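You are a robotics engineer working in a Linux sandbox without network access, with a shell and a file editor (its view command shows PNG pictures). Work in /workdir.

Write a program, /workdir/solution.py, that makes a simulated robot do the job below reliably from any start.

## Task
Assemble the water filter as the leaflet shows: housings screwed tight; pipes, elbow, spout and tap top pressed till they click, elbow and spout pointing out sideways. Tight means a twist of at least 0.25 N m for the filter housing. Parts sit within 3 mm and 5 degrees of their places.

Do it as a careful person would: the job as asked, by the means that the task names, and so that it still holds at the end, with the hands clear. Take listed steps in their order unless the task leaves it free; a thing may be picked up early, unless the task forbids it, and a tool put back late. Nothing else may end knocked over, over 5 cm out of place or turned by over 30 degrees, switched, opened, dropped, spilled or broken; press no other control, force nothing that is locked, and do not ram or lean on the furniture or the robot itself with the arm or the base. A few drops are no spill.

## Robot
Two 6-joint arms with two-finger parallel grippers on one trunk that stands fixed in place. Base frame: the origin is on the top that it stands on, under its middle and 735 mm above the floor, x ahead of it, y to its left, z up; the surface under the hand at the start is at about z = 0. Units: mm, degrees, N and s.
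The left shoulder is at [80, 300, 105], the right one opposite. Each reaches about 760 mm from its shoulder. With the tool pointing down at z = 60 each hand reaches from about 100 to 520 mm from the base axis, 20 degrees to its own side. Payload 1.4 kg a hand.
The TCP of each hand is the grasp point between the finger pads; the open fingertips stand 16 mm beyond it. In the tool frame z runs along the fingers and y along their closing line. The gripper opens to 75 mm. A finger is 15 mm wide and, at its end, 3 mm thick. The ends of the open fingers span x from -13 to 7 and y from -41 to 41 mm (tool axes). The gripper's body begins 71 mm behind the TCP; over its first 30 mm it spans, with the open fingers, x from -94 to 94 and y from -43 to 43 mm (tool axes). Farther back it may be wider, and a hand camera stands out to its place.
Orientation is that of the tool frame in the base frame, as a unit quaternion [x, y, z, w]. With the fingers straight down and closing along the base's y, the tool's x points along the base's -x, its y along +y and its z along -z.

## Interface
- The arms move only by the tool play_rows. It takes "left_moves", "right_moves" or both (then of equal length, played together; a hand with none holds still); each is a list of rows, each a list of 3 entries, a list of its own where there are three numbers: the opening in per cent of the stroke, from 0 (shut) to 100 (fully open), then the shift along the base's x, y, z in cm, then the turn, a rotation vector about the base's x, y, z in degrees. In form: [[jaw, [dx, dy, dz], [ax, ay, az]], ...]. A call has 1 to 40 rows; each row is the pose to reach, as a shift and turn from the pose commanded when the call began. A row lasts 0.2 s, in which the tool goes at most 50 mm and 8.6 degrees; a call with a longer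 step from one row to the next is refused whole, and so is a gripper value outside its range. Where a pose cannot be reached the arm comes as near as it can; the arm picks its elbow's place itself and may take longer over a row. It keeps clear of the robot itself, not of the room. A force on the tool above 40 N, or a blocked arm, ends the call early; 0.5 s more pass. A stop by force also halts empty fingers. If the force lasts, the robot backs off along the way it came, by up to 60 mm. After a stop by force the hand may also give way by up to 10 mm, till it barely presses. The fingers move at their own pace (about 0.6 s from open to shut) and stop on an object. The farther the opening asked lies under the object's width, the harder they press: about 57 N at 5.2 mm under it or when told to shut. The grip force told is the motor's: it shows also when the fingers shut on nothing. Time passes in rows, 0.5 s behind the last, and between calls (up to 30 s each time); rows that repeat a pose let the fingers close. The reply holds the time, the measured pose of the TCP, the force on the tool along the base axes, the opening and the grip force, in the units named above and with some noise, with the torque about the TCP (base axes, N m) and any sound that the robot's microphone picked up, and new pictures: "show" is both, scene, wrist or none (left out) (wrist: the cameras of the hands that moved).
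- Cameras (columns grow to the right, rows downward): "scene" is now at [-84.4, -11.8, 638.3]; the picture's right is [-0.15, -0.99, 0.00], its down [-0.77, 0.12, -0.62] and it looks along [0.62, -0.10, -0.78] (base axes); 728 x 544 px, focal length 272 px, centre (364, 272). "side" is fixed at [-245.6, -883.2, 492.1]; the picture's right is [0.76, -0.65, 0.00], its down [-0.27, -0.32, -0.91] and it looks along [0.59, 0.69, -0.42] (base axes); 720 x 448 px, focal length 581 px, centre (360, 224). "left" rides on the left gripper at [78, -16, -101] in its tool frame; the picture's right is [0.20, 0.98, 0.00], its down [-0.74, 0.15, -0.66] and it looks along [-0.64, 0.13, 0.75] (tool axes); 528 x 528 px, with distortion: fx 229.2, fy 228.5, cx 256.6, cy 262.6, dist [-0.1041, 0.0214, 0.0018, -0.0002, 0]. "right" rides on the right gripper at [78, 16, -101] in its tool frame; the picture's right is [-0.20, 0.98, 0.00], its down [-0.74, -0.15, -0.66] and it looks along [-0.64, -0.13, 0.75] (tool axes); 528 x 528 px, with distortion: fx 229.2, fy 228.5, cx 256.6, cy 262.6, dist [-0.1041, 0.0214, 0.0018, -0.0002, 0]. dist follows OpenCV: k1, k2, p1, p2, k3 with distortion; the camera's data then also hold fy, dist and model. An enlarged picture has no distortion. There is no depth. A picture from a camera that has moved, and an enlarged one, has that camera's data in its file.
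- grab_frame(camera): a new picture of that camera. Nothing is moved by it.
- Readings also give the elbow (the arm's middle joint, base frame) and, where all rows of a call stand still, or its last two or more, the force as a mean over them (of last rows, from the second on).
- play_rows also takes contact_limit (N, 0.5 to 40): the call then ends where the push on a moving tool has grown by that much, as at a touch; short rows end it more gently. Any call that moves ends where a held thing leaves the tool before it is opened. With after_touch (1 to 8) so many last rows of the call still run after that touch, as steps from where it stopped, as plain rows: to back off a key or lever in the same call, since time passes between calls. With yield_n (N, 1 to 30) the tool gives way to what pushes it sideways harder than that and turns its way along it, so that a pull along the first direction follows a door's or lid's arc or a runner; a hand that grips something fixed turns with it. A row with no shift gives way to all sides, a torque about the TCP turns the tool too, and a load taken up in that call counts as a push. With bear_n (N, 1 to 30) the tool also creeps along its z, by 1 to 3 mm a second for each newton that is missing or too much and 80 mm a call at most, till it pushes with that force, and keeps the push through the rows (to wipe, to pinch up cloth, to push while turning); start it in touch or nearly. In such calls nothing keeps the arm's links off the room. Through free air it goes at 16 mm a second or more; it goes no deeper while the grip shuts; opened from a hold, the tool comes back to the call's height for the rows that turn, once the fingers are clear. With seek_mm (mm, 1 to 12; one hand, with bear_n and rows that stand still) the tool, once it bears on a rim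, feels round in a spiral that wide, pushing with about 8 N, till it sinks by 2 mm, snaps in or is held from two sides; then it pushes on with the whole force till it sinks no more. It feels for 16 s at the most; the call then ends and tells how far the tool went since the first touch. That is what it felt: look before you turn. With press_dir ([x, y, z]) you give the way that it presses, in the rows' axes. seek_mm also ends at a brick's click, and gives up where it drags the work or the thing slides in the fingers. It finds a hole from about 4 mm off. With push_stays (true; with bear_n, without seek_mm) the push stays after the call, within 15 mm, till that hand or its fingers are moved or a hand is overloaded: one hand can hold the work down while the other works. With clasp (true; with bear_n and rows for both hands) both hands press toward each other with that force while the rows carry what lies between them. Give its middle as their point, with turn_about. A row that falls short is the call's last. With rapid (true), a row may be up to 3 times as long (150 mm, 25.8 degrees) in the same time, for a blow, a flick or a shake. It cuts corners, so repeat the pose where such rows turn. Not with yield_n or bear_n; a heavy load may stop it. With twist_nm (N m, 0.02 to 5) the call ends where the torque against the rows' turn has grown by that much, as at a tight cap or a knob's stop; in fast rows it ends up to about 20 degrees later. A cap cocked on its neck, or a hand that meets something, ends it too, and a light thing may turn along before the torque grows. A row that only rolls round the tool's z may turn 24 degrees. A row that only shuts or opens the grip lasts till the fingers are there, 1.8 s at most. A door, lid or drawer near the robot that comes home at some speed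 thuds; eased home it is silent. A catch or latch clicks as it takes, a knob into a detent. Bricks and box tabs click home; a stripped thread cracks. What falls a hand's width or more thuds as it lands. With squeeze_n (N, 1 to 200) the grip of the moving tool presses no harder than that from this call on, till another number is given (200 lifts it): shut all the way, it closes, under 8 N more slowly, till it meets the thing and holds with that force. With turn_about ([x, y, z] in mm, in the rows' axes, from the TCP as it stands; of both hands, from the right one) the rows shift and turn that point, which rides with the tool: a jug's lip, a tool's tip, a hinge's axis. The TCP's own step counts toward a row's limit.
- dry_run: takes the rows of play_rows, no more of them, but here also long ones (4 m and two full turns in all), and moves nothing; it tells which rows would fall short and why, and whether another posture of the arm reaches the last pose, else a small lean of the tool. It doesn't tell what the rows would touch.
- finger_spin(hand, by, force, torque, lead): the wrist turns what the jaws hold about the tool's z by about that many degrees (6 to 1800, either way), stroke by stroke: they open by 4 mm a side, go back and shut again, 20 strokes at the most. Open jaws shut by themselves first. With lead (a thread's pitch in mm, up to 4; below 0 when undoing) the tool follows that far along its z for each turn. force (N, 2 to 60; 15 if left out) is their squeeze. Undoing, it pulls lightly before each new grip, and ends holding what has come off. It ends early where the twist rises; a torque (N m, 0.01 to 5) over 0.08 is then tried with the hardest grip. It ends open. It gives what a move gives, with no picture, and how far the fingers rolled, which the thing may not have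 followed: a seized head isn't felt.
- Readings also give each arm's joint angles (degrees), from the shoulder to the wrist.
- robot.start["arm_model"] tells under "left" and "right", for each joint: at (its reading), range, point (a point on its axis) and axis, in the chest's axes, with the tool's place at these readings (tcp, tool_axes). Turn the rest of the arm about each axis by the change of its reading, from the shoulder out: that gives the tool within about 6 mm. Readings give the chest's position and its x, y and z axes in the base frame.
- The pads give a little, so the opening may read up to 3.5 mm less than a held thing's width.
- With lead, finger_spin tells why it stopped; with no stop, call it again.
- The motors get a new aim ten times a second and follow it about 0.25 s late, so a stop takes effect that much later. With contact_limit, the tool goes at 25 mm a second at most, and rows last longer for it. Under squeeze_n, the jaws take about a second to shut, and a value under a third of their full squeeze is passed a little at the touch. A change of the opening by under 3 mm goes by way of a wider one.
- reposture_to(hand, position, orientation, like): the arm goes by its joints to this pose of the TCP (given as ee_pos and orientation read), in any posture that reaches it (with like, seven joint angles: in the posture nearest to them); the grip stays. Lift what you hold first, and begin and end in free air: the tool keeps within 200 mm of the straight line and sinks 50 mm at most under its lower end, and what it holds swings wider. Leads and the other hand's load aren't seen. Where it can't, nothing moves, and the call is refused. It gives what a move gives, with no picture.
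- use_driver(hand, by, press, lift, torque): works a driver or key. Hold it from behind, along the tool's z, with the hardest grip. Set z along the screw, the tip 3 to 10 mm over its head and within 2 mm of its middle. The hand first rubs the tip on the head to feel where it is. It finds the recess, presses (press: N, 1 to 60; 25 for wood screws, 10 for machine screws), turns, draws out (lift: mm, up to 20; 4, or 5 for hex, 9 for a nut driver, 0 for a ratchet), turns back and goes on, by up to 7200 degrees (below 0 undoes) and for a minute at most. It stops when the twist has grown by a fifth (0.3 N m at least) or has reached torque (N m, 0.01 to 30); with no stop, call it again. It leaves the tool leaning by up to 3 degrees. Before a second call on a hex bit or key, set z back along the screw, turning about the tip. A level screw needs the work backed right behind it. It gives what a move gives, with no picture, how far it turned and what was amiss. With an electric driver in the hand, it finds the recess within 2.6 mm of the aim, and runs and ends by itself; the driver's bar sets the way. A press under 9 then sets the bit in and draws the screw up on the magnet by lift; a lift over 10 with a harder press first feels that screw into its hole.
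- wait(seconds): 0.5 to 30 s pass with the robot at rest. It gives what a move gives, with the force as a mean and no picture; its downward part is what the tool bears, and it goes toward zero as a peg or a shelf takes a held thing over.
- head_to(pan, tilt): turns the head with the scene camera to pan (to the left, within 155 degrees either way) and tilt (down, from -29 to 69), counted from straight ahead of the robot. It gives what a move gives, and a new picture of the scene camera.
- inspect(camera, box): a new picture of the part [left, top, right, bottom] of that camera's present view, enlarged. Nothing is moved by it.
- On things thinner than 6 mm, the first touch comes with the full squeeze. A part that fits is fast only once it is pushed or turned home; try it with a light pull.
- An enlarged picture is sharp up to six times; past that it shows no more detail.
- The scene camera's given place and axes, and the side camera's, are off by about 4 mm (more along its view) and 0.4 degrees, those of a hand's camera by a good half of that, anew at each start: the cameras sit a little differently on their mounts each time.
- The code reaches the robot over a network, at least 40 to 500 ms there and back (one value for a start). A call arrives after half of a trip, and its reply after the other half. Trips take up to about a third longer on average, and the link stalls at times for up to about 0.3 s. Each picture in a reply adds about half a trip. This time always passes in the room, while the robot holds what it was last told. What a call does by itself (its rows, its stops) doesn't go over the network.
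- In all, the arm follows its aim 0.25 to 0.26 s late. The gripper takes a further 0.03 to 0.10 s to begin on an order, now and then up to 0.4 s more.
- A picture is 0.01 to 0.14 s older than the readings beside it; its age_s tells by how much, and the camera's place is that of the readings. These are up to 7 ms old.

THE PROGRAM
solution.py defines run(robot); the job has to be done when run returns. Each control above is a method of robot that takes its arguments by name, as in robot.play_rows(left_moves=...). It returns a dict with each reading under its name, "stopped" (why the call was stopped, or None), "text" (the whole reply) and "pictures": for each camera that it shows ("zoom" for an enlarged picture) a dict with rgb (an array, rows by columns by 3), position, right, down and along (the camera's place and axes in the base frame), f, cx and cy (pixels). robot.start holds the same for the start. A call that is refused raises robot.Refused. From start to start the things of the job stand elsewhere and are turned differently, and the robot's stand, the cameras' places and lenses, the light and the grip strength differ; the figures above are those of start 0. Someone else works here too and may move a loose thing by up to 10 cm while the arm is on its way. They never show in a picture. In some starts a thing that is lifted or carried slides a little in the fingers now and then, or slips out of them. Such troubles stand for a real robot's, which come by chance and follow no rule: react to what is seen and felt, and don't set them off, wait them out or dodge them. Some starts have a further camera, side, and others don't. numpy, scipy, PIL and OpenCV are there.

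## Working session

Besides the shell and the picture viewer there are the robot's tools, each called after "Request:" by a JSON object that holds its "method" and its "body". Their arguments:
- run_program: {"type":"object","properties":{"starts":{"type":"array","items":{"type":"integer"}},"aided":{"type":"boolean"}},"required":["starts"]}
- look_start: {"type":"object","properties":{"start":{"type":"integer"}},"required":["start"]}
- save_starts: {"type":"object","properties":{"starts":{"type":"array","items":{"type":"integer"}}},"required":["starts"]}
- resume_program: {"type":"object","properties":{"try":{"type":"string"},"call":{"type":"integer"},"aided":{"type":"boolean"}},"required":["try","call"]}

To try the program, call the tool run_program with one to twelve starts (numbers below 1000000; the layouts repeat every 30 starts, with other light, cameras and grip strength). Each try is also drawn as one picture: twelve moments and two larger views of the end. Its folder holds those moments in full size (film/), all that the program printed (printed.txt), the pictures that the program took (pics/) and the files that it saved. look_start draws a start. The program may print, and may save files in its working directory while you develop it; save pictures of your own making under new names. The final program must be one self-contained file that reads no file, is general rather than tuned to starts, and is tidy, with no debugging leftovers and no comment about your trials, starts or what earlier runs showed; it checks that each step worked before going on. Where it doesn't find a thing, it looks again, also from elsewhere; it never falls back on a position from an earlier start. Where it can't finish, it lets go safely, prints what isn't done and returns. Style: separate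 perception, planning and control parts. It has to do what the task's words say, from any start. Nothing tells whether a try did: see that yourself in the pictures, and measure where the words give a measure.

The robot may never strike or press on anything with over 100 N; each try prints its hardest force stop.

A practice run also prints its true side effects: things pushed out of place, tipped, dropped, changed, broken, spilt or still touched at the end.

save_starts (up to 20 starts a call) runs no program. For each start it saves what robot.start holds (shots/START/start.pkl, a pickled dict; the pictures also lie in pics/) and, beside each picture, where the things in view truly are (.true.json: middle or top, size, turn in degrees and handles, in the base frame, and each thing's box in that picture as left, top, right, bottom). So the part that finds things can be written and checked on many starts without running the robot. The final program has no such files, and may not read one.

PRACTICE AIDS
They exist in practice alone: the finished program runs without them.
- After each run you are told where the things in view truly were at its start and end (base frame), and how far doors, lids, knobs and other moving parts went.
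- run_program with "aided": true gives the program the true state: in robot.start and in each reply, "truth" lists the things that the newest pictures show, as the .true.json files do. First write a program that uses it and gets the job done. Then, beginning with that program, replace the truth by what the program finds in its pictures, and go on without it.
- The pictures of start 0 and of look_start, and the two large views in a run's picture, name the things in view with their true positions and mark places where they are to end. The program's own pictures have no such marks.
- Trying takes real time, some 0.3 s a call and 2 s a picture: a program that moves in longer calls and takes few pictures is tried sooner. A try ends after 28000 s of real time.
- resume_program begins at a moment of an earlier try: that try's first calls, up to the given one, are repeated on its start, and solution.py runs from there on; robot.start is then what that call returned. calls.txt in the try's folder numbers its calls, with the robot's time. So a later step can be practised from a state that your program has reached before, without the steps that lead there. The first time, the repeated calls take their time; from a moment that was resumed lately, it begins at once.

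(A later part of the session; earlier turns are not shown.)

```bash
cd /workdir; cat src/s80*.py src/s90*.py
```

```text
from s70_arm import *  #DEV

# ======================================================================================
# PERCEPTION AT WORK: takes the pictures and keeps the world and the calibration up to date.
# ======================================================================================

# How far a part may lie from where it is thought to be in the fingers: along and about the tool's axes.
KNOWN_GRIP = ((0.6, 0.3, 0.6), (0.7, 1.5, 0.7))
FRESH_GRIP = ((2.0, 1.5, 2.0), (2.5, 4.0, 2.5))
SLIPPED_GRIP = ((5.0, 1.5, 5.0), (5.0, 8.0, 5.0))


def nudged_onto_edges(view, shape, T, screens, span):
    """A pose shifted across the line of sight, by up to span millimetres, to where its outline fits best."""
    middle = apply(T, shape.middle)
    while view.pixel_size(middle) < span / 22:
        view = view.halved()
    size = view.pixel_size(middle)
    steps = np.arange(-int(span / size) - 1, int(span / size) + 2)
    shifts = np.array(list(itertools.product(steps, steps)))
    scores = Outline(view, shape, T, screens).search(shifts, view.edge_maps(2)) - 0.05 * (norm(shifts) * size / span) ** 2
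    turning = view.T[:3, :3] @ np.cross(EZ, np.r_[shifts[scores.argmax()] / view.f, 0.0])
    return small_moves(np.r_[0, 0, 0, turning / DEG], view.eye) @ T


def slipped_poses(view, kind, frame, grip):
    """The likeliest poses of a part that has swung or slid between the pads."""
    view = view.halved()
    maps, shifts = view.edge_maps(2), np.array(list(itertools.product((-3, 0, 3), range(-6, 7, 3))))
    tried = []
    for swing, x, z in itertools.product(np.arange(-96, 97, 12) * DEG, (-9.0, 0.0, 9.0), (-9.0, 0.0, 9.0)):
        for spin in (0.0,) if kind.is_round else (-25 * DEG, 0.0, 25 * DEG):
            T = frame @ shift(x, 0.0, z + 8.0) @ turn(1, swing) @ shift(z=-8.0) @ grip @ turn(2, spin)
            outline = Outline(view, kind.shape, T, (), 7.0)
            tried.append((outline.search(shifts, maps).max() * min(1.0, outline.share / 0.4), T))
    tried.sort(key=lambda entry: -entry[0])
    return [nudged_onto_edges(view, kind.shape, T, (), 5.0) for _, T in tried[:4]]


class Eyes:
    def __init__(self, robot, arms, calibration):
        self.robot, self.arms, self.calibration = robot, arms, calibration
        self.world, self.white, self.head, self.correction = None, np.ones(3), None, np.eye(4)
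        self.lenses = {hand: View(robot.start["pictures"][hand]) for hand in HANDS}
        self.lens_mounts = {hand: inverse(pose_from_reading(robot.start, hand)) @ self.lenses[hand].told for hand in HANDS}

    def arm_screens(self, hands=HANDS):
        return [arm_solid(hand, self.arms[hand].q) for hand in hands]

    def scene_view(self, picture):
        view = View(picture, self.white)
        view.T, view.screens = self.correction @ view.told, self.arm_screens()
        return view

    def scene_zoom(self, corners):
        pixels = self.head.project(corners)
        low, high = pixels.min(0).clip(0, self.head.size - 40), pixels.max(0).clip(40, self.head.size)
        return self.scene_view(self.robot.inspect(camera="scene", box=[int(v) for v in (*low, *high)])["pictures"]["zoom"])

    def scene_tiles(self, board):
        """Enlarged views that cover the table."""
        tile = np.array(list(itertools.product((-150, 150), (-185, 185), (0, 50))))
        return [self.scene_zoom(tile + (board[0, 3] + x, board[1, 3] + y, 0)) for y in (470, 157, -157, -470) for x in (-125, 130)]

    def first_survey(self):
        """Turns the head to the board for good, and measures the board; returns views of the table."""
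        board = rough_board(View(self.robot.head_to(pan=0.0, tilt=52.0)["pictures"]["scene"]))
        picture = self.robot.head_to(pan=math.degrees(math.atan2(board[1, 3], 640.0)), tilt=52.0)["pictures"]["scene"]
        self.white = white_balance(View(picture), board)
        self.head = self.scene_view(picture)
        tiles = self.scene_tiles(board)
        board, self.correction = measure_board(tiles, board)
        for view in tiles + [self.head]:
            view.T = self.correction @ view.told
        self.world = World(board)
        return tiles

    def survey(self, tiles=None, on_base=False):
        """Looks the whole table over: finds the base, drops the parts that have gone, adds those that are missing."""
        world = self.world
        if tiles is None:
            self.head = self.scene_view(self.robot.grab_frame(camera="scene")["pictures"]["scene"])
            tiles = self.scene_tiles(world.board)
        if world.base is None or quality([Outline(v, BASE, world.base, world.screens(base=False)) for v in tiles], 3.0)[0] < 0.4:
            base = find_base(self.head, tiles, world)
            if base is None:
                raise Trouble("the base is not to be seen")
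            world.set_base(base)
            self.calibration.loosen_base(2.0, 0.4)
        for part in world.loose():
            views = best_views(tiles, part.middle, part.kind.shape.reach, 1)
            screens = world.screens([part])
            if views and Outline(views[0], part.kind.shape, part.T, screens).share > 0.5:
                T = nudged_onto_edges(views[0], part.kind.shape, part.T, screens, 4.0)
                if quality([Outline(views[0], part.kind.shape, T, screens)], 2.0)[0] < FAINT * part.kind.sure:
                    world.parts.remove(part)
        Finder(tiles, world).add_missing()
        if on_base:
            Finder(tiles, world, on_base).add_missing((world.base[:3, 3], 200.0))
        log("   tiles", [show("survey", v, [Outline(v, p.kind.shape, p.T, world.screens([p]), 6) for p in world.standing()]) for v in tiles][0])  #DEV
        log("survey", [f"{p.kind.name[:4]}{p.middle.round().astype(int).tolist()}{getattr(p, 'share', 0):.2f}".replace(" ", "") for p in world.loose()], "missing", [k.name for k in missing_parts(world)])  #DEV

    def wrist_view(self, arm, point=None, radius=0.0):
        """A picture from the hand: all of it, or enlarged round a point."""
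        hand, lens = arm.hand, self.lenses[arm.hand]
        if point is None:
            reply = self.robot.grab_frame(camera=hand)
        else:
            lens.T = arm.camera_frame @ self.lens_mounts[hand]
            half = np.clip(radius / lens.pixel_size(point), 70.0, lens.size.min() / 2 - 1)
            centre = lens.project(point).clip(half, lens.size - half)
            reply = self.robot.inspect(camera=hand, box=[int(v) for v in (*(centre - half), *(centre + half))])
        if hand + "_ee_pos" in reply:
            arm.note(reply)
        view = View(reply["pictures"][hand if point is None else "zoom"], self.white)
        self.calibration.move_on(hand, arm.q)
        self.place(view, arm)
        return view

    def place(self, view, arm):
        self.calibration.place_view(view, arm.hand, arm.posture)
        tool = arm.tool
        view.screens = [finger.moved(tool) for finger in finger_screens(round(arm.width))] + self.arm_screens([other(arm.hand)])

    def sight(self, arm, view, shape, T, screens, own_spread=None, start=None, least=0.35):
        """Fits a thing that is expected at T, and learns from it. Returns its pose, or None if it does not fit."""
        centred = pose(position=shape.middle)
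        expected = T @ centred
        slopes, firmness = self.calibration.expect(arm.hand, arm.posture, expected[:3, 3], own_spread)
        doubt = math.sqrt(np.linalg.eigvalsh(np.linalg.inv(firmness)[:3, :3]).max())
        if start is None:
            start = nudged_onto_edges(view, shape, T, screens, np.clip(3.0 * doubt, 5.0, 45.0))
        outlines_at = lambda M: [Outline(view, shape, M @ inverse(centred), screens)]
        widths = (8.0, 5.0, 3.0, 2.0, 1.3, 1.0) if doubt > 4.0 else (4.0, 2.5, 1.5, 1.0)
        seen, gained = fit_pose(start @ centred, outlines_at, expected, firmness, widths)
        share, surprise = quality(outlines_at(seen))[0], difference(seen, expected)
        log("   sight", share, "chi", round(surprise @ firmness @ surprise), surprise[:3], surprise[3:] / DEG, show(f"sight {share:.2f}", view, outlines_at(seen)))  #DEV
        if share < least or surprise @ firmness @ surprise > 60.0:
            return None
        before = view.T
        base_step = self.calibration.learn(slopes, firmness, surprise, gained)
        self.world.set_base(nudged(self.world.base @ pose(position=BASE.middle), base_step) @ pose(position=-BASE.middle))
        self.place(view, arm)
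        return view.T @ inverse(before) @ seen @ inverse(centred)

    def sight_base(self, arm, view, more_screens=()):
        """Returns whether the base is seen, be it some way off where it was, as far as it is in view at all."""
        screens = self.world.screens(base=False) + list(more_screens)
        if Outline(view, BASE, self.world.base, screens).lengths().sum() < 60.0:
            return True
        if self.sight(arm, view, BASE, self.world.base, screens) is not None:
            return True
        covariance = self.calibration.covariance.copy()
        self.calibration.loosen_base((10.0, 10.0, 1.0), (0.5, 0.5, 3.0))
        if self.sight(arm, view, BASE, self.world.base, screens, least=0.5) is not None:
            return True
        self.calibration.covariance = covariance
        return False

    def sight_socketed(self, arm, part):
        """Finds how a part is turned that stands loose in a socket. Returns whether it is there."""
        world, view = self.world, self.wrist_view(arm, part.middle, part.kind.shape.reach + 55.0)
        local = inverse(world.base) @ world.socket_under(part)
        if not self.sight_base(arm, view):
            return False
        part.T = world.base @ local
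        share, T = max((self.sight_near(view, part, (0.8, 0.8, 1.2), (2.5, 2.5, 25.0), part.T @ turn(2, angle * DEG))
                        for angle in (0, -20, 20)), key=lambda fit: fit[0])
        log("   socketed", share, difference(T, part.T)[:3], difference(T, part.T)[3:] / DEG, show(f"socketed {share:.2f}", view, [Outline(view, part.kind.shape, T, world.screens([part]))]))  #DEV
        if share > 0.5 * part.kind.sure:
            part.T, part.doubtful = world.settled(Part(part.kind, T)), False
        return share > 0.5 * part.kind.sure

    def sight_part(self, arm, part):
        """Looks at a loose part from close by. Returns whether it is there; its pose is then known to the hand."""
        kind, world = part.kind, self.world
        if world.socket_under(part) is not None and self.sight_socketed(arm, part):
            return True
        view = self.wrist_view(arm, part.middle, 1.15 * kind.shape.reach + 24.0)
        small, screens = coarsened(view, 0.42), world.screens([part])
        near = (apply(part.T, search_shape(kind).middle), 22.0)
        fits = Finder([small], world, world.over_base(part.middle)).candidates(kind, 2, near, [part])
        start = nudged_onto_edges(small, kind.shape, part.T, screens, 12.0)
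        T, share, evidence = fit_resting(small, kind, start, world.obstacles([part]), screens, 8.0, ((5.0, 3.0), (2.0, 1.0)))
        log("   look", "prior", share, evidence, [f[1:] for f in fits])  #DEV
        fits = [(T, share, evidence + 0.15 * abs(evidence) + 2.0)] * bool(share > FAINT * kind.sure) + fits
        if not fits:
            log("   not there", show("not there", view, [Outline(view, kind.shape, part.T, screens)]))  #DEV
            return False
        T = level_if_it_fits(small, kind, max(fits, key=lambda fit: fit[2]), world.obstacles([part]), screens)[0]
        T = min((T @ same for same in kind.equals(SPINS * 3)), key=lambda C: norm(difference(C, part.T)[3:]))
        lowest = apply(T, kind.corners)[apply(T, kind.corners)[:, 2].argmin()]
        sunk = 0.7 if abs(lowest[2] - world.floor(lowest)) < 1.0 else 2.5
        tilt = 0.7 if sunk < 1.0 and kind.apart(kind.levelled(T), T)[1] < 1.0 * DEG else 5.0
        log("   tilt", tilt, kind.apart(kind.levelled(T), T)[1] / DEG)  #DEV
        T = self.sight(arm, view, kind.shape, T, screens, spread((8.0, 8.0, sunk), (tilt, tilt, 5.0)), T, FAINT * kind.sure * 0.8)
        if T is not None:
            log("   part moved", apply(T, kind.shape.middle) - part.middle, kind.apart(T, part.T)[1] / DEG)  #DEV
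            part.T, part.doubtful = T, False
        return T is not None

    def sight_held(self, arm, view, kind, grip, looseness):
        """Fits the part in the fingers. grip: its pose in the camera's frame as last known.
        Returns the new one (the same while other things hide the part), or None if the part is not there."""
        shape, frame, screens = kind.shape, arm.camera_frame, self.world.screens()
        pivot, T = inverse(grip) @ shift(z=8.0), frame @ grip
        outlines_at = lambda M: [Outline(view, shape, M @ inverse(pivot), screens)]
        if outlines_at(T @ pivot)[0].share < 0.4 * Outline(view, shape, T).share:
            return grip

        def fitted(start, expected, looseness, handicap):
            firmness = information(*looseness, frame[:3, :3])
            M = fit_pose(start @ pivot, outlines_at, expected @ pivot, firmness, (6.0, 4.0, 2.5, 1.5, 1.0))[0]
            return quality(outlines_at(M))[0] - handicap, M @ inverse(pivot)

        fits = [fitted(start, T, looseness, 0.0) for start in (T, nudged_onto_edges(view, shape, T, (), 3.0 * max(looseness[0])))]
        if max(share for share, _ in fits) < 0.85 * kind.sure:
            fits += [fitted(start, T, SLIPPED_GRIP, 0.06) for start in (T, nudged_onto_edges(view, shape, T, (), 8.0))]
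        if max(share for share, _ in fits) < 0.75 * kind.sure:
            fits += [fitted(start, start, SLIPPED_GRIP, 0.12) for start in slipped_poses(view, kind, frame, grip)]
        if len(fits) > 2: log("   slipped?", [f[0] for f in fits])  #DEV
        share, seen = max(fits, key=lambda fit: fit[0])
        d = difference(inverse(frame) @ seen @ pivot, grip @ pivot); log("   held", share, d[:3], d[3:] / DEG, show(f"held {share:.2f}", view, [Outline(view, shape, seen, screens)]))  #DEV
        return inverse(frame) @ seen if share > 0.55 * kind.sure else None

    def sight_near(self, view, part, shift_mm, turn_deg, start=None, screens=()):
        """Fits a part close to where it is thought to be. Returns the share of its outline seen, and its pose."""
        shape, screens = part.kind.shape, self.world.screens([part]) + list(screens)
        centred = pose(position=shape.middle)
        outlines_at = lambda M: [Outline(view, shape, M @ inverse(centred), screens)]
        M = fit_pose((part.T if start is None else start) @ centred, outlines_at, part.T @ centred,
                     information(shift_mm, turn_deg), (5.0, 3.0, 2.0, 1.3, 1.0))[0]
        return quality(outlines_at(M))[0], M @ inverse(centred)

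    def sits_well(self, arm, part):
        """Whether a part that has been let go is seen in its place, and the pose in which it is seen best, if any."""
        kind = part.kind
        view = self.wrist_view(arm, part.middle, max(kind.shape.reach + 15.0, 75.0))
        self.sight_base(arm, view)
        home_share, home = self.sight_near(view, part, (0.8, 0.8, 0.6), (0.6, 0.6, 1.5))
        share, seen = max((self.sight_near(view, part, 4.0, 4.0, lifted(part.T, rise * EZ)) for rise in (0.0, 4.0, 9.0, kind.entry)),
                          key=lambda fit: fit[0])
        zs, zT = self.sight_near(view, part, (0.3, 0.3, 4.0), (0.3, 0.3, 3.0), seen)  #DEV
        off = lambda T: np.r_[self.world.base[:3, :3].T @ (apply(T, kind.shape.middle) - part.middle), kind.apart(T, part.T)[1] / DEG]  #DEV
        log("  SITS", kind.name[:5], home_share, off(home), "free", share, off(seen), "z", zs, off(zT)[2:], show("home", view, [Outline(view, kind.shape, home, self.world.screens([part]))]))  #DEV
        distance, angle = kind.apart(home, part.T)
        well = home_share > max(0.6 * kind.sure, share - 0.08) and distance < 2.8 and angle < 4.0 * DEG
        return well, seen if share > FAINT * kind.sure else None
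from s85_hands import *  #DEV

# ======================================================================================
# CONTROL, THE JOB: the leaflet's steps one after the other, and what to do when one goes wrong.
# ======================================================================================

TROUBLES_PER_STEP = 9
MOVES_PER_STEP = 26


class Job:
    def __init__(self, robot):
        self.hands = Hands(robot)
        self.arms, self.eyes = self.hands.arms, self.hands.eyes
        self.robot = robot
        self.failed_seatings, self.trouble, self.last_stop = 0, None, None

    @property
    def world(self):
        return self.eyes.world

    def begin(self):
        self.hands.rise()
        self.eyes.survey(self.eyes.first_survey())
        self.attempt(self.hands.search, Survey(self.world, self.eyes.head, False), lambda: missing_parts(self.world))
        return True

    def attempt(self, action, *arguments):
        """Returns what the action returns, or None after trouble."""
        try:
            return action(*arguments)
        except (Trouble, self.robot.Refused) as trouble:
            log(" TROUBLE", trouble, now())  #DEV
            self.trouble = trouble
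            return None

    def look_round(self):
        for arm in self.arms.values():
            self.hands.park(arm)
        self.eyes.survey(on_base=True)

    # ---- choosing what to carry ----

    def find(self, kind):
        """Searches till there is a loose part of a kind."""
        world = self.world
        if not world.loose(kind):
            self.look_round()
        for _ in range(2):
            self.hands.search(Survey(world, self.eyes.head, True), lambda: not world.loose(kind))
            if world.loose(kind):
                return
            world.refuted = [entry for entry in world.refuted if entry[0] is not kind]
            world.parts = [part for part in world.parts if not part.doubtful]
            self.look_round()
        if not world.loose(kind):
            raise Trouble(f"no {kind.name} is to be found")

    def choose(self, kind, target):
        """The part to carry next, where to (None: out of the way), and the first leg."""
        world = self.world
        column = np.concatenate([apply(lifted(target, rise * EZ), kind.hull) for rise in (0.0, kind.hover / 2, kind.hover)])
        intruders = [part for part in world.loose() if part.solid().distance(column).min() < 1.0]
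        if not intruders:
            self.find(kind)
        choices = [(part, target if part.kind is kind else None) for part in intruders[:1] or world.loose(kind)]
        routes = [(part, goal, Router(world, self.arms, part, goal).best()) for part, goal in choices]
        routes = [route for route in routes if route[2] is not None]
        if routes:
            return min(routes, key=lambda route: route[2].cost + 3.0 * route[0].doubtful)
        for part, goal in choices:
            for blocker in blockers(world, self.arms, part, goal):
                leg = Router(world, self.arms, blocker, None).best()
                log("  blocker", blocker.kind.name, blocker.middle, leg is not None)  #DEV
                if leg is not None:
                    return blocker, None, leg
        for part, _ in choices:
            self.hands.view_from_elsewhere(self.hands.nearest_arm(part.middle), part.middle, world.screens([part]))
            if not self.eyes.sight_part(self.hands.nearest_arm(part.middle), part):
                world.parts.remove(part)
                world.refuted.append((part.kind, part.middle))
        raise Trouble(f"there is no way to bring the {kind.name} to its place")

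    def onward(self, goal):
        """The next leg for the part in the hand, as it truly lies in the fingers."""
        hands, legs = self.hands, []
        router = lambda goal, slack: Router(self.world, self.arms, hands.held, goal, hands.holding(), slack=slack)
        for slack in (1.5, 3.0):
            legs += filter(None, [router(goal, slack).best()])
            if legs and (legs[-1].final or goal is None):
                return legs[-1]
        if legs or goal is not None:
            return legs[0] if legs else self.onward(None)
        leg = router(None, 1.5).set_down_anyhow(hands.holder.hand)
        log("  anyhow", leg and leg.cost)  #DEV
        if leg is None:
            raise Trouble(f"there is nowhere to put the {hands.held.kind.name}")
        return leg

    # ---- one step of the leaflet ----

    def carry(self, kind, place):
        """Carries a part one leg nearer to the place."""
        hands, world = self.hands, self.world
        if hands.held is None:
            part, goal, leg = self.choose(kind, world.base @ place)
            if self.last_stop is not None and goal is not None and leg.cost > self.last_stop.cost - 2.0:
                world.shunned.append(self.last_stop.target @ self.last_stop.T)
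            self.last_stop, self.failed_seatings = None, 0
            hands.pick(part, hands.approach(part, leg, goal))
        else:
            seen = hands.seems_held(SLIPPED_GRIP)
            goal = place if seen and hands.held.kind is kind and self.failed_seatings < 2 else None
        if not hands.check_held():
            raise Trouble(f"the {kind.name} has slipped out of the fingers")
        part, leg = hands.held, self.onward(None if goal is None else world.base @ place)
        log("  onward", leg.cost, "final" if leg.final else "stop", leg.target[:3, 3], leg.target[2, :3])  #DEV
        self.failed_seatings += 1
        self.last_stop = None if leg.final or goal is None else leg
        with hands.shunning(leg.target @ leg.T):
            if not leg.seated:
                return hands.put_down(leg)
            hands.seat(leg)
        if leg.final:
            part.place = pose(hands.place[:3, :3], place[:3, 3])
        hands.let_go()

    def confirm(self, part):
        """Looks whether a part sits in its place, from a second side if need be. If not, it counts as loose again."""
        arm = min(self.arms.values(), key=lambda arm: norm(arm.tool[:3, 3] - part.middle))
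        self.hands.calibration.loosen_base((1.5, 1.5, 0.3), (0.2, 0.2, 0.5))
        well, seen = self.eyes.sits_well(arm, part) if norm(arm.tool[:3, 3] - part.middle) < 200.0 else (False, None)
        if not well and part.kind.finish != "click":
            self.hands.view_from_elsewhere(arm, part.middle, self.world.screens([part]))
            well, seen = self.eyes.sits_well(arm, part)
        part.finished = well or part.kind.finish == "click"
        if not part.finished:
            part.place = None
            if seen is None:
                self.world.parts.remove(part)
            else:
                part.T = seen
            raise Trouble(f"the {part.kind.name} does not sit in its place")

    def occupant(self, kind, place):
        return next((part for part in self.world.parts if part.kind is kind and part.place is not None
                     and norm(part.place[:3, 3] - place[:3, 3]) < 5.0), None)

    def advance(self, kind, place):
        """Does the next thing that a step needs."""
        part = self.occupant(kind, place)
        if part is None:
            self.carry(kind, place)
        elif kind is HOUSING:
            self.hands.screw(part)
        else:
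            self.confirm(part)
        return True

    def recover(self):
        """After trouble: gets the hands clear, and takes stock."""
        hands = self.hands
        for arm in self.arms.values():
            arm.synchronise()
        if hands.check_held() and hands.place is not None and norm(hands.offset()[:2]) < 15.0 and hands.offset()[2] < hands.held.kind.hover:
            if hands.clicked():
                hands.held.place = hands.place
                hands.let_go()
            else:
                hands.withdraw(hands.held.kind.hover)
        hands.place = None
        self.failed_seatings += isinstance(self.trouble, Misfit)
        self.look_round()
        return True

    def fit(self, kind, place):
        """Does one step of the leaflet. Returns whether it is done."""
        troubles, self.world.shunned, self.last_stop = 0, [], None
        for _ in range(MOVES_PER_STEP):
            if not self.attempt(self.advance, kind, place):
                troubles += 1
                self.attempt(self.recover)
            part = self.occupant(kind, place)
            if part is not None and part.finished:
                return True
            if troubles == TROUBLES_PER_STEP:
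                break
        return False

    def leave(self):
        """Puts down what is held, and takes both hands out of the way."""
        hands = self.hands
        if hands.check_held():
            self.attempt(lambda: hands.put_down(self.onward(None)))
        for arm in self.arms.values():
            self.attempt(hands.park, arm)


def run(robot):
    job = Job(robot)
    job.begin()
    left = list(STEPS)
    while left and job.fit(*left[0]):
        left.pop(0)
    job.leave()
    if left:
        print(f"Stopped because {job.trouble}. Not fitted: " + ", ".join(kind.name for kind, _ in left))
    else:
        print("The water filter is assembled.")
```

```bash
cd /workdir; cat src/s85*.py
```

```text
from s80_eyes import *  #DEV

# ======================================================================================
# CONTROL, THE SKILLS: moving about, taking, seating, pressing and screwing.
# ======================================================================================

# Where a part is tried, in millimetres from where its place is seen, one try after the other.
TRIES = [np.zeros(3)] * 3 + list(1.1 * circle(np.eye(3), 4)[[0, 2, 1, 3]])


class Misfit(Trouble):
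    """A part does not go into its place the way it is held."""


class Hands:
    """Both arms at work. One part at most is held: held is the part, grip its pose in the camera's frame."""

    def __init__(self, robot):
        self.calibration, self.random = Calibration(), np.random.default_rng(0)
        self.arms = {hand: Arm(robot, hand, self.calibration) for hand in HANDS}
        self.eyes = Eyes(robot, self.arms, self.calibration)
        self.sightings = dict.fromkeys(HANDS, 0)
        self.held = self.holder = self.grip = self.width = self.back = self.place = None

    @property
    def world(self):
        return self.eyes.world

    # ---- moving about ----

    def pathfinder(self, arm, opening=None):
        load = apply(self.grip_in_tool(), self.held.kind.hull) if arm is self.holder else np.zeros((0, 3))
        opening = arm.width if opening is None else max(opening, arm.width)
        return Pathfinder(Surroundings(self.world, self.arms, arm.hand), opening, load, self.random)

    def go(self, arm, q, opening=None):
        """Moves an arm through free air, with the other one out of the way."""
        if q is not PARKED:
            self.park(self.arms[other(arm.hand)])
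        path = self.pathfinder(arm, opening).path(arm.q, q)
        if path is None:
            raise Trouble(f"there is no free way for the {arm.hand} arm")
        arm.travel(path, opening)

    def park(self, arm):
        if np.abs(arm.q - PARKED).max() > 4 * DEG:
            self.go(arm, PARKED)

    def rise(self):
        """From the starting posture to the parked one, before anything is known of the table."""
        for arm in self.arms.values():
            raised = arm.q.copy()
            raised[1] = -15 * DEG
            arm.travel([raised, PARKED])
            arm.synchronise(PARKED)

    def calibrate(self, arm):
        """Once for each arm: looks at the base from the postures that teach the most about the arm."""
        calibration, world, hand = self.calibration, self.world, arm.hand
        while self.sightings[hand] < 6:
            aim = apply(world.base, np.array([self.random.uniform(-60, 60), 0.0, 20.0]))
            distances = (270, 360) if self.sightings[hand] < 2 else (220, 330)
            postures = self.pathfinder(arm).viewpoints(aim, distances, world.screens(base=False), 40.0)[0][:30]
            worth = [-np.linalg.slogdet(calibration.expect(hand, (q, np.zeros(6)), aim)[1])[1] - 1.5 * np.abs(q - arm.q).max()
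                     for q in postures]
            self.sightings[hand] += 1
            if worth:
                self.go(arm, postures[np.argmax(worth)])
                if not self.eyes.sight_base(arm, self.eyes.wrist_view(arm)):
                    self.sightings[hand] -= 0.75
                    raise Trouble("the base is not where it was")

    def nearest_arm(self, point):
        return min(self.arms.values(), key=lambda arm: norm(ARM_FOOT[arm.hand] - point) - 150.0 * (self.sightings[arm.hand] > 5))

    def view_from_elsewhere(self, arm, point, screens):
        """Brings the hand's camera to where it sees a point from a new side."""
        self.calibrate(arm)
        for distances in ((150, 220), (190, 330)):
            postures, eyes = self.pathfinder(arm).viewpoints(point, distances, screens, 30.0)
            if len(postures):
                break
        else:
            raise Trouble("there is no place to look from")
        novelty = angle_between(eyes - point, apply(arm.tool, CAMERA_AT[arm.hand]) - point)
        self.go(arm, postures[np.argmax(np.minimum(novelty, 50 * DEG) - 0.3 * np.abs(postures - arm.q).max(1))])

    def search(self, survey, wanted):
        """Looks with the hands' cameras where the head sees badly, till the wanted parts are found."""
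        while wanted() and survey.worth_while():
            aim = survey.next_aim()
            arm = self.nearest_arm(aim)
            self.calibrate(arm)
            postures, eyes = self.pathfinder(arm).viewpoints(aim, (200, 300), [], 50.0)
            if len(postures):
                self.go(arm, postures[survey.best_eye(aim, eyes[:25])])
                view = self.eyes.wrist_view(arm, aim, 170.0)
                survey.seen(view)
                Finder([view], self.world, survey.on_base).add_missing()
                log("  search", aim, "missing", [k.name for k in missing_parts(self.world)], show("search", view, [Outline(view, p.kind.shape, p.T, self.world.screens([p]), 6) for p in self.world.loose()]), now())  #DEV

    # ---- taking and leaving ----

    def grip_in_tool(self):
        return self.calibration.mount(self.holder.hand) @ self.grip

    def held_pose(self):
        return self.holder.camera_frame @ self.grip

    def tool_for(self, T):
        """The tool's pose that brings the held part to T."""
        return T @ inverse(self.grip_in_tool())

    def holding(self):
        return self.holder.hand, inverse(self.grip_in_tool()), self.width, self.back

    def approach(self, part, leg, place):
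        """Looks at the part from close by and plans anew, till the hand stands before the grasp of the plan."""
        for _ in range(4):
            arm = self.arms[leg.hand]
            self.calibrate(arm)
            stand_off = leg.source @ leg.T @ shift(z=-leg.back)
            log("  leg", leg.hand, leg.cost, "final" if leg.final else "stop", "tilt", round(angle_between(stand_off[:3, 2], -EZ) / DEG), ">", round(angle_between((leg.target @ leg.T)[:3, 2], -EZ) / DEG), "w", leg.width, "at", part.middle, now())  #DEV
            with self.shunning(leg.source @ leg.T):
                self.go(arm, arm.joints_for(stand_off), float(opening_for(leg.width)))
            if not self.eyes.sight_part(arm, part):
                self.view_from_elsewhere(arm, part.middle, self.world.screens([part]))
                if not self.eyes.sight_part(arm, part):
                    self.world.parts.remove(part)
                    self.world.refuted.append((part.kind, part.middle))
                    raise Trouble(f"the {part.kind.name} is not where it was")
            leg = Router(self.world, self.arms, part, place, favour=(arm.hand, arm.q)).best()
            if leg is None:
                raise Trouble(f"the {part.kind.name} cannot be brought to its place")
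            if leg.hand == arm.hand and row_load(arm.tool, leg.source @ leg.T @ shift(z=-leg.back)) < 2.2:
                break
        return leg

    @contextlib.contextmanager
    def shunning(self, tool):
        """If what is done within goes wrong, later plans keep away from this pose of the tool."""
        try:
            yield
        except Trouble:
            self.world.shunned.append(tool)
            raise

    def reach(self, arm, grasp, back, opening):
        """Puts the open fingers round a thing."""
        grasp, brushing = Surroundings(self.world, self.arms, arm.hand).above_floor(grasp, opening)
        stand_off = grasp @ shift(z=-back)
        if row_load(arm.tool, stand_off) > 0.3 or abs(opening - arm.opening) > 2.0:
            self.go(arm, arm.joints_for(stand_off), opening)
        miss = arm.home_in(grasp, -back * grasp[:3, 2], not brushing)
        if 1.8 < norm(miss[:3]) < 7.0 and not brushing:
            miss = arm.glide(grasp, -10.0 * grasp[:3, 2])
        if norm(miss[:3]) > 4.0:
            arm.slide(stand_off)
            raise Trouble("the fingers met something on their way")

    def close(self, arm, width, back):
        """Shuts the fingers on a thing of a known width."""
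        opening = arm.opening
        arm.grip(0.0)
        log("   gripped", arm.width, "of", width)  #DEV
        if not -4.5 < arm.width - width < 3.0:
            arm.grip(opening)
            arm.slide(arm.tool @ shift(z=-back))
            raise Trouble("the fingers did not close on the part")

    def pick(self, part, leg):
        arm = self.arms[leg.hand]
        with self.shunning(leg.source @ leg.T):
            self.reach(arm, leg.source @ leg.T, leg.back, float(opening_for(leg.width)))
            self.close(arm, leg.width, leg.back)
            grip = inverse(arm.tool) @ leg.source
            grip[1, 3] = inverse(leg.T)[1, 3]
            self.held, self.holder, self.width, self.back, part.held = part, arm, leg.width, leg.back, True
            self.grip, arm.heard = inverse(self.calibration.mount(arm.hand)) @ grip, []
            arm.slide(lifted(arm.tool, leg.lift), 90.0)
            self.look_at_held(FRESH_GRIP)

    def check_held(self):
        """Gives the held part up for lost if the fingers have shut on nothing."""
        if self.held is not None and self.holder.width < 0.4 * self.width:
            log("  LOST", self.held.kind.name, self.holder.width)  #DEV
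            self.world.parts.remove(self.held)
            self.held = self.holder = self.place = None
        return self.held is not None

    def look_at_held(self, looseness, radius=None):
        arm, kind = self.holder, self.held.kind
        if not self.check_held():
            raise Trouble(f"the {kind.name} has slipped out of the fingers")
        centre = apply(self.held_pose(), kind.shape.middle * (0.5 if radius else 1.0))
        view = self.eyes.wrist_view(arm, centre, radius or kind.shape.reach + 20.0)
        grip = self.eyes.sight_held(arm, view, kind, self.grip, looseness)
        if grip is None:
            raise Trouble(f"the {kind.name} is not to be seen in the fingers")
        self.grip = grip
        return view

    def seems_held(self, looseness):
        """Looks at the held part. Returns whether it was seen."""
        with contextlib.suppress(Trouble):
            return self.look_at_held(looseness) is not None
        return False

    def let_go(self):
        arm, part = self.holder, self.held
        arm.relax()
        part.T = self.held_pose()
        part.T = self.world.settled(part) if part.place is None else self.world.base @ part.place
        self.held, self.holder, self.place, part.held = None, None, None, False
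        arm.grip(float(opening_for(self.width)))
        arm.slide(arm.tool @ shift(z=-self.back), 90.0)

    def put_down(self, leg):
        arm = self.holder
        self.go(arm, arm.joints_for(self.tool_for(lifted(leg.target, leg.rise))))
        if not self.seems_held(FRESH_GRIP) and self.held is None:
            raise Trouble("the part has slipped out of the fingers")
        around = Surroundings(self.world, self.arms, arm.hand)
        arm.home_in(around.above_floor(self.tool_for(leg.target), opening_for(self.width))[0], 0.7 * leg.rise, False)
        self.let_go()

    # ---- seating ----

    def offset(self):
        """Where the held part's mouth is, from its place and in the base's axes."""
        return apply(inverse(self.world.base), self.held_pose()[:3, 3]) - self.place[:3, 3]

    def over_place(self, height, aside=np.zeros(3)):
        return self.tool_for(self.world.base @ lifted(self.place, aside + height * EZ))

    def look_at_place(self, looseness):
        """Sees the held part and its place in one picture."""
        world, kind = self.world, self.held.kind
        view = self.look_at_held(looseness, 85.0)
        screens = [kind.shape.opaque.moved(self.held_pose())]
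        if not self.eyes.sight_base(self.holder, view, screens):
            raise Trouble("the base is not where it was")
        for below in world.standing():
            if kind is GUIDE and below.kind in (SEDIMENT, CARBON, RESIN) and below.place is not None and norm(below.place[:2, 3] - self.place[:2, 3]) < 5.0:
                share, T = self.eyes.sight_near(view, below, (1.2, 1.2, 0.6), 0.5, screens=screens)
                top = apply(inverse(world.base) @ T, 90.5 * EZ)
                log("   support", share, top - below.place[:3, 3], show("support", view, [Outline(view, below.kind.shape, T, screens)]))  #DEV
                if share > 0.3:
                    self.place = pose(self.place[:3, :3], top)
        log("  at", self.offset())  #DEV
        around = Surroundings(world, self.arms, self.holder.hand, slack=3.0)
        tools = np.array([self.over_place(height) for height in (0.0 if kind.finish == "click" else kind.drop, kind.entry + 13.0)])
        if around.solve(tools)[1].min() < 2.0 * DEG or around.hand_gaps(tools, self.width).min() < -0.5:
            raise Trouble(f"the {kind.name} has moved in the fingers")

    def seat(self, leg):
        """Lowers the held part into its place on the base; at the end of its route, a part that clicks is pressed home."""
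        arm, kind = self.holder, self.held.kind
        upright = kind.twins[-1] if leg.target[2, 2] < 0 else np.eye(4)
        self.place, self.grip = inverse(self.world.base) @ leg.target @ upright, self.grip @ upright
        # A spare socket may stand higher than the part's own.
        entry = kind.entry + (0.0 if leg.final else 3.0)
        self.go(arm, arm.joints_for(self.over_place(kind.hover + entry - kind.entry)))
        self.look_at_place(FRESH_GRIP)
        if kind is HOUSING:
            arm.glide(self.over_place(kind.hover - 3.0), 5.0 * EZ)
            arm.slide(self.over_place(entry + 14.0))
        for aside in TRIES:
            arm.glide(self.over_place(entry + 5.0, aside), 8.0 * EZ)
            self.look_at_place(KNOWN_GRIP)
            arm.glide(self.over_place(kind.entry - 3.5, aside), (entry - kind.entry + 9.0) * EZ, free=False)
            self.calibration.loosen_base((0.7, 0.7, 0.2), (0.1, 0.1, 0.2))
            log("  entered", self.offset(), "of", kind.entry)  #DEV
            for _ in range(2):
                astray = (aside - self.offset()) * (1.0, 1.0, 0.0)
                if self.offset()[2] > kind.entry - 2.5 and norm(astray) < 4.0:
                    self.push(3.5, 1.0, astray)
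            if self.offset()[2] < kind.entry - 2.5 and (self.press() if leg.final and kind.finish == "click" else self.sink()):
                return
            self.withdraw(entry + 11.0)
        raise Misfit(f"the {kind.name} does not go in")

    def withdraw(self, height):
        """Takes the held part straight up to a height over its place."""
        self.holder.relax()
        self.holder.slide(lifted(self.holder.tool, (height - self.offset()[2]) * self.world.base[:3, 2]))

    def lower(self, height):
        if self.offset()[2] > height + 1.5:
            self.holder.slide(lifted(self.holder.tool, (height - self.offset()[2]) * self.world.base[:3, 2]), 25.0)
            log("  down", self.offset())  #DEV

    def push(self, force, depth, aside=np.zeros(3)):
        """Pushes the held part down with a force, following it by a depth, and sideways by a small shift.
        Returns how far it sank."""
        down, aside = -self.world.base[:3, 2], self.world.base[:3, :3] @ aside
        load, step = force * down + aside * min(1.0, 1.5 / (norm(aside) + 1e-9)), depth * down + aside
        step = self.holder.bear(np.r_[load, 0, 0, 0], self.held_pose()[:3, 3], np.r_[step, 0, 0, 0])
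        log("  push", force, self.offset(), "read", np.array(self.holder.reply[self.holder.hand + "_wrist_force"]), self.holder.width)  #DEV
        return step[:3] @ down

    def sink(self):
        """Takes a part that has entered its place as far down as it goes easily. Returns whether that is far enough."""
        kind = self.held.kind
        self.lower({HOUSING: kind.drop - 2.0, GUIDE: 1.0}.get(kind, kind.drop - 0.5 if kind.finish else 0.0))
        for _ in range(8):
            if self.offset()[2] < kind.drop + (-1.0 if kind is HOUSING else 1.0) or self.push(5.0, 1.5) < 0.5:
                break
        return self.offset()[2] < kind.drop + 1.0

    def press(self):
        """Presses a part that has entered its place. Returns whether it clicked."""
        self.lower(1.0)
        for force in (5.0, 9.0, 14.0, 20.0, 26.0):
            if not self.clicked():
                self.push(force, np.clip(self.offset()[2], 0.5, 2.0))
        return self.clicked()

    def clicked(self):
        return [sound for sound in self.holder.heard if sound in ("snap", "click", "pop")][-1:] in (["snap"], ["click"])

    # ---- screwing ----

    def screw(self, part):
        """Turns a housing clockwise, stroke by stroke, till it is tight."""
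        stroke = Stroke(self.world, self.arms, part)
        if stroke.cost >= NEVER:
            raise Trouble("no hand can turn the housing")
        arm = self.arms[stroke.hand]
        log("  stroke", stroke.hand, stroke.cost, stroke.angle / DEG, "tilt", angle_between(stroke.T[:3, 2], -EZ) / DEG, "z", stroke.T[2, 3])  #DEV
        self.calibrate(arm)
        self.go(arm, arm.joints_for(part.T @ stroke.T @ shift(z=-stroke.back)), FULL_OPENING)
        if not self.eyes.sight_base(arm, self.eyes.wrist_view(arm, part.middle, 110.0)):
            raise Trouble("the base is not where it was")
        frame, full = part.T, THREAD_TURNS * 2 * math.pi
        with self.shunning(frame @ stroke.T):
            self.reach(arm, frame @ stroke.T, stroke.back, FULL_OPENING)
            firm = False
            while not firm and part.wound < 1.4 * full:
                self.close(arm, stroke.width, stroke.back)
                start = arm.tool
                firm, angle = self.wind(arm, frame, stroke.angle, full - part.wound)
                part.wound += angle
                frame = recentred(frame, start, arm.tool)
                log("  wound", part.wound / DEG, firm, "axis", frame[:3, 3] - part.T[:3, 3], now())  #DEV
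                arm.grip(FULL_OPENING)
                arm.follow(frame @ turn(2, np.linspace(-angle, 0.0, 3 + int(abs(angle) / (7 * DEG)))[1:]) @ stroke.T)
            self.calibration.loosen_base((3.0, 3.0, 0.3), (0.2, 0.2, 1.5))
            part.finished = firm and part.wound > 0.85 * full
            arm.slide(frame @ stroke.T @ shift(z=-stroke.back), 90.0)
            if not firm:
                part.place, part.wound = None, 0.0
            if not part.finished:
                raise Trouble("the housing jams before it is down" if firm else "the housing does not take the thread")

    def wind(self, arm, frame, stroke, to_go):
        """Turns the gripped housing piece by piece, each from where the hand has truly got to, so as not to drag
        the base. to_go: the turn after which it should grow tight. Returns whether it is firm, and the turn made."""
        start, point, axis = arm.tool, apply(frame, 100.0 * EZ), frame[:3, 2]
        turned = lambda: -difference(arm.tool, start)[3:] @ axis
        for _ in range(20):
            before = turned()
            piece = min(stroke - before, np.clip(to_go - before - 10 * DEG, 14 * DEG, 42 * DEG))
            if piece < 4 * DEG:
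                break
            angles = np.linspace(0.0, piece, 5 + int(piece / (14 * DEG)))[1:]
            moves = frame @ turn(2, -angles) @ shift(z=-THREAD_PITCH * angles / (2 * math.pi)) @ inverse(frame)
            try:
                signs = arm.follow(moves @ arm.tool, twist_nm=0.3)
                resisted = turned() < before + piece - 1.5 * DEG
                log("   turn", turned() / DEG, "lag", (before + piece - turned()) / DEG, "F", arm.load(point, signs), np.array(arm.reply[arm.hand + "_ft_torque"]), arm.width)  #DEV
            except Stopped:
                resisted = True
            if resisted and self.stands_twist(arm, point, axis):
                return True, turned()
        return False, turned()

    def stands_twist(self, arm, point, axis):
        """Twists the gripped housing ever harder, to over twice what tight means. Returns whether it holds."""
        for twist in (0.3, 0.45, 0.6):
            step = arm.bear(np.r_[0, 0, 0, -twist * axis], point, np.r_[0, 0, 0, -0.3 * DEG * axis])
            log("   twist", twist, step[:3], step[3:] / DEG, np.array(arm.reply[arm.hand + "_ft_torque"]), arm.width)  #DEV
        arm.relax()
        return -step[3:] @ axis < 1.6 * DEG
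```

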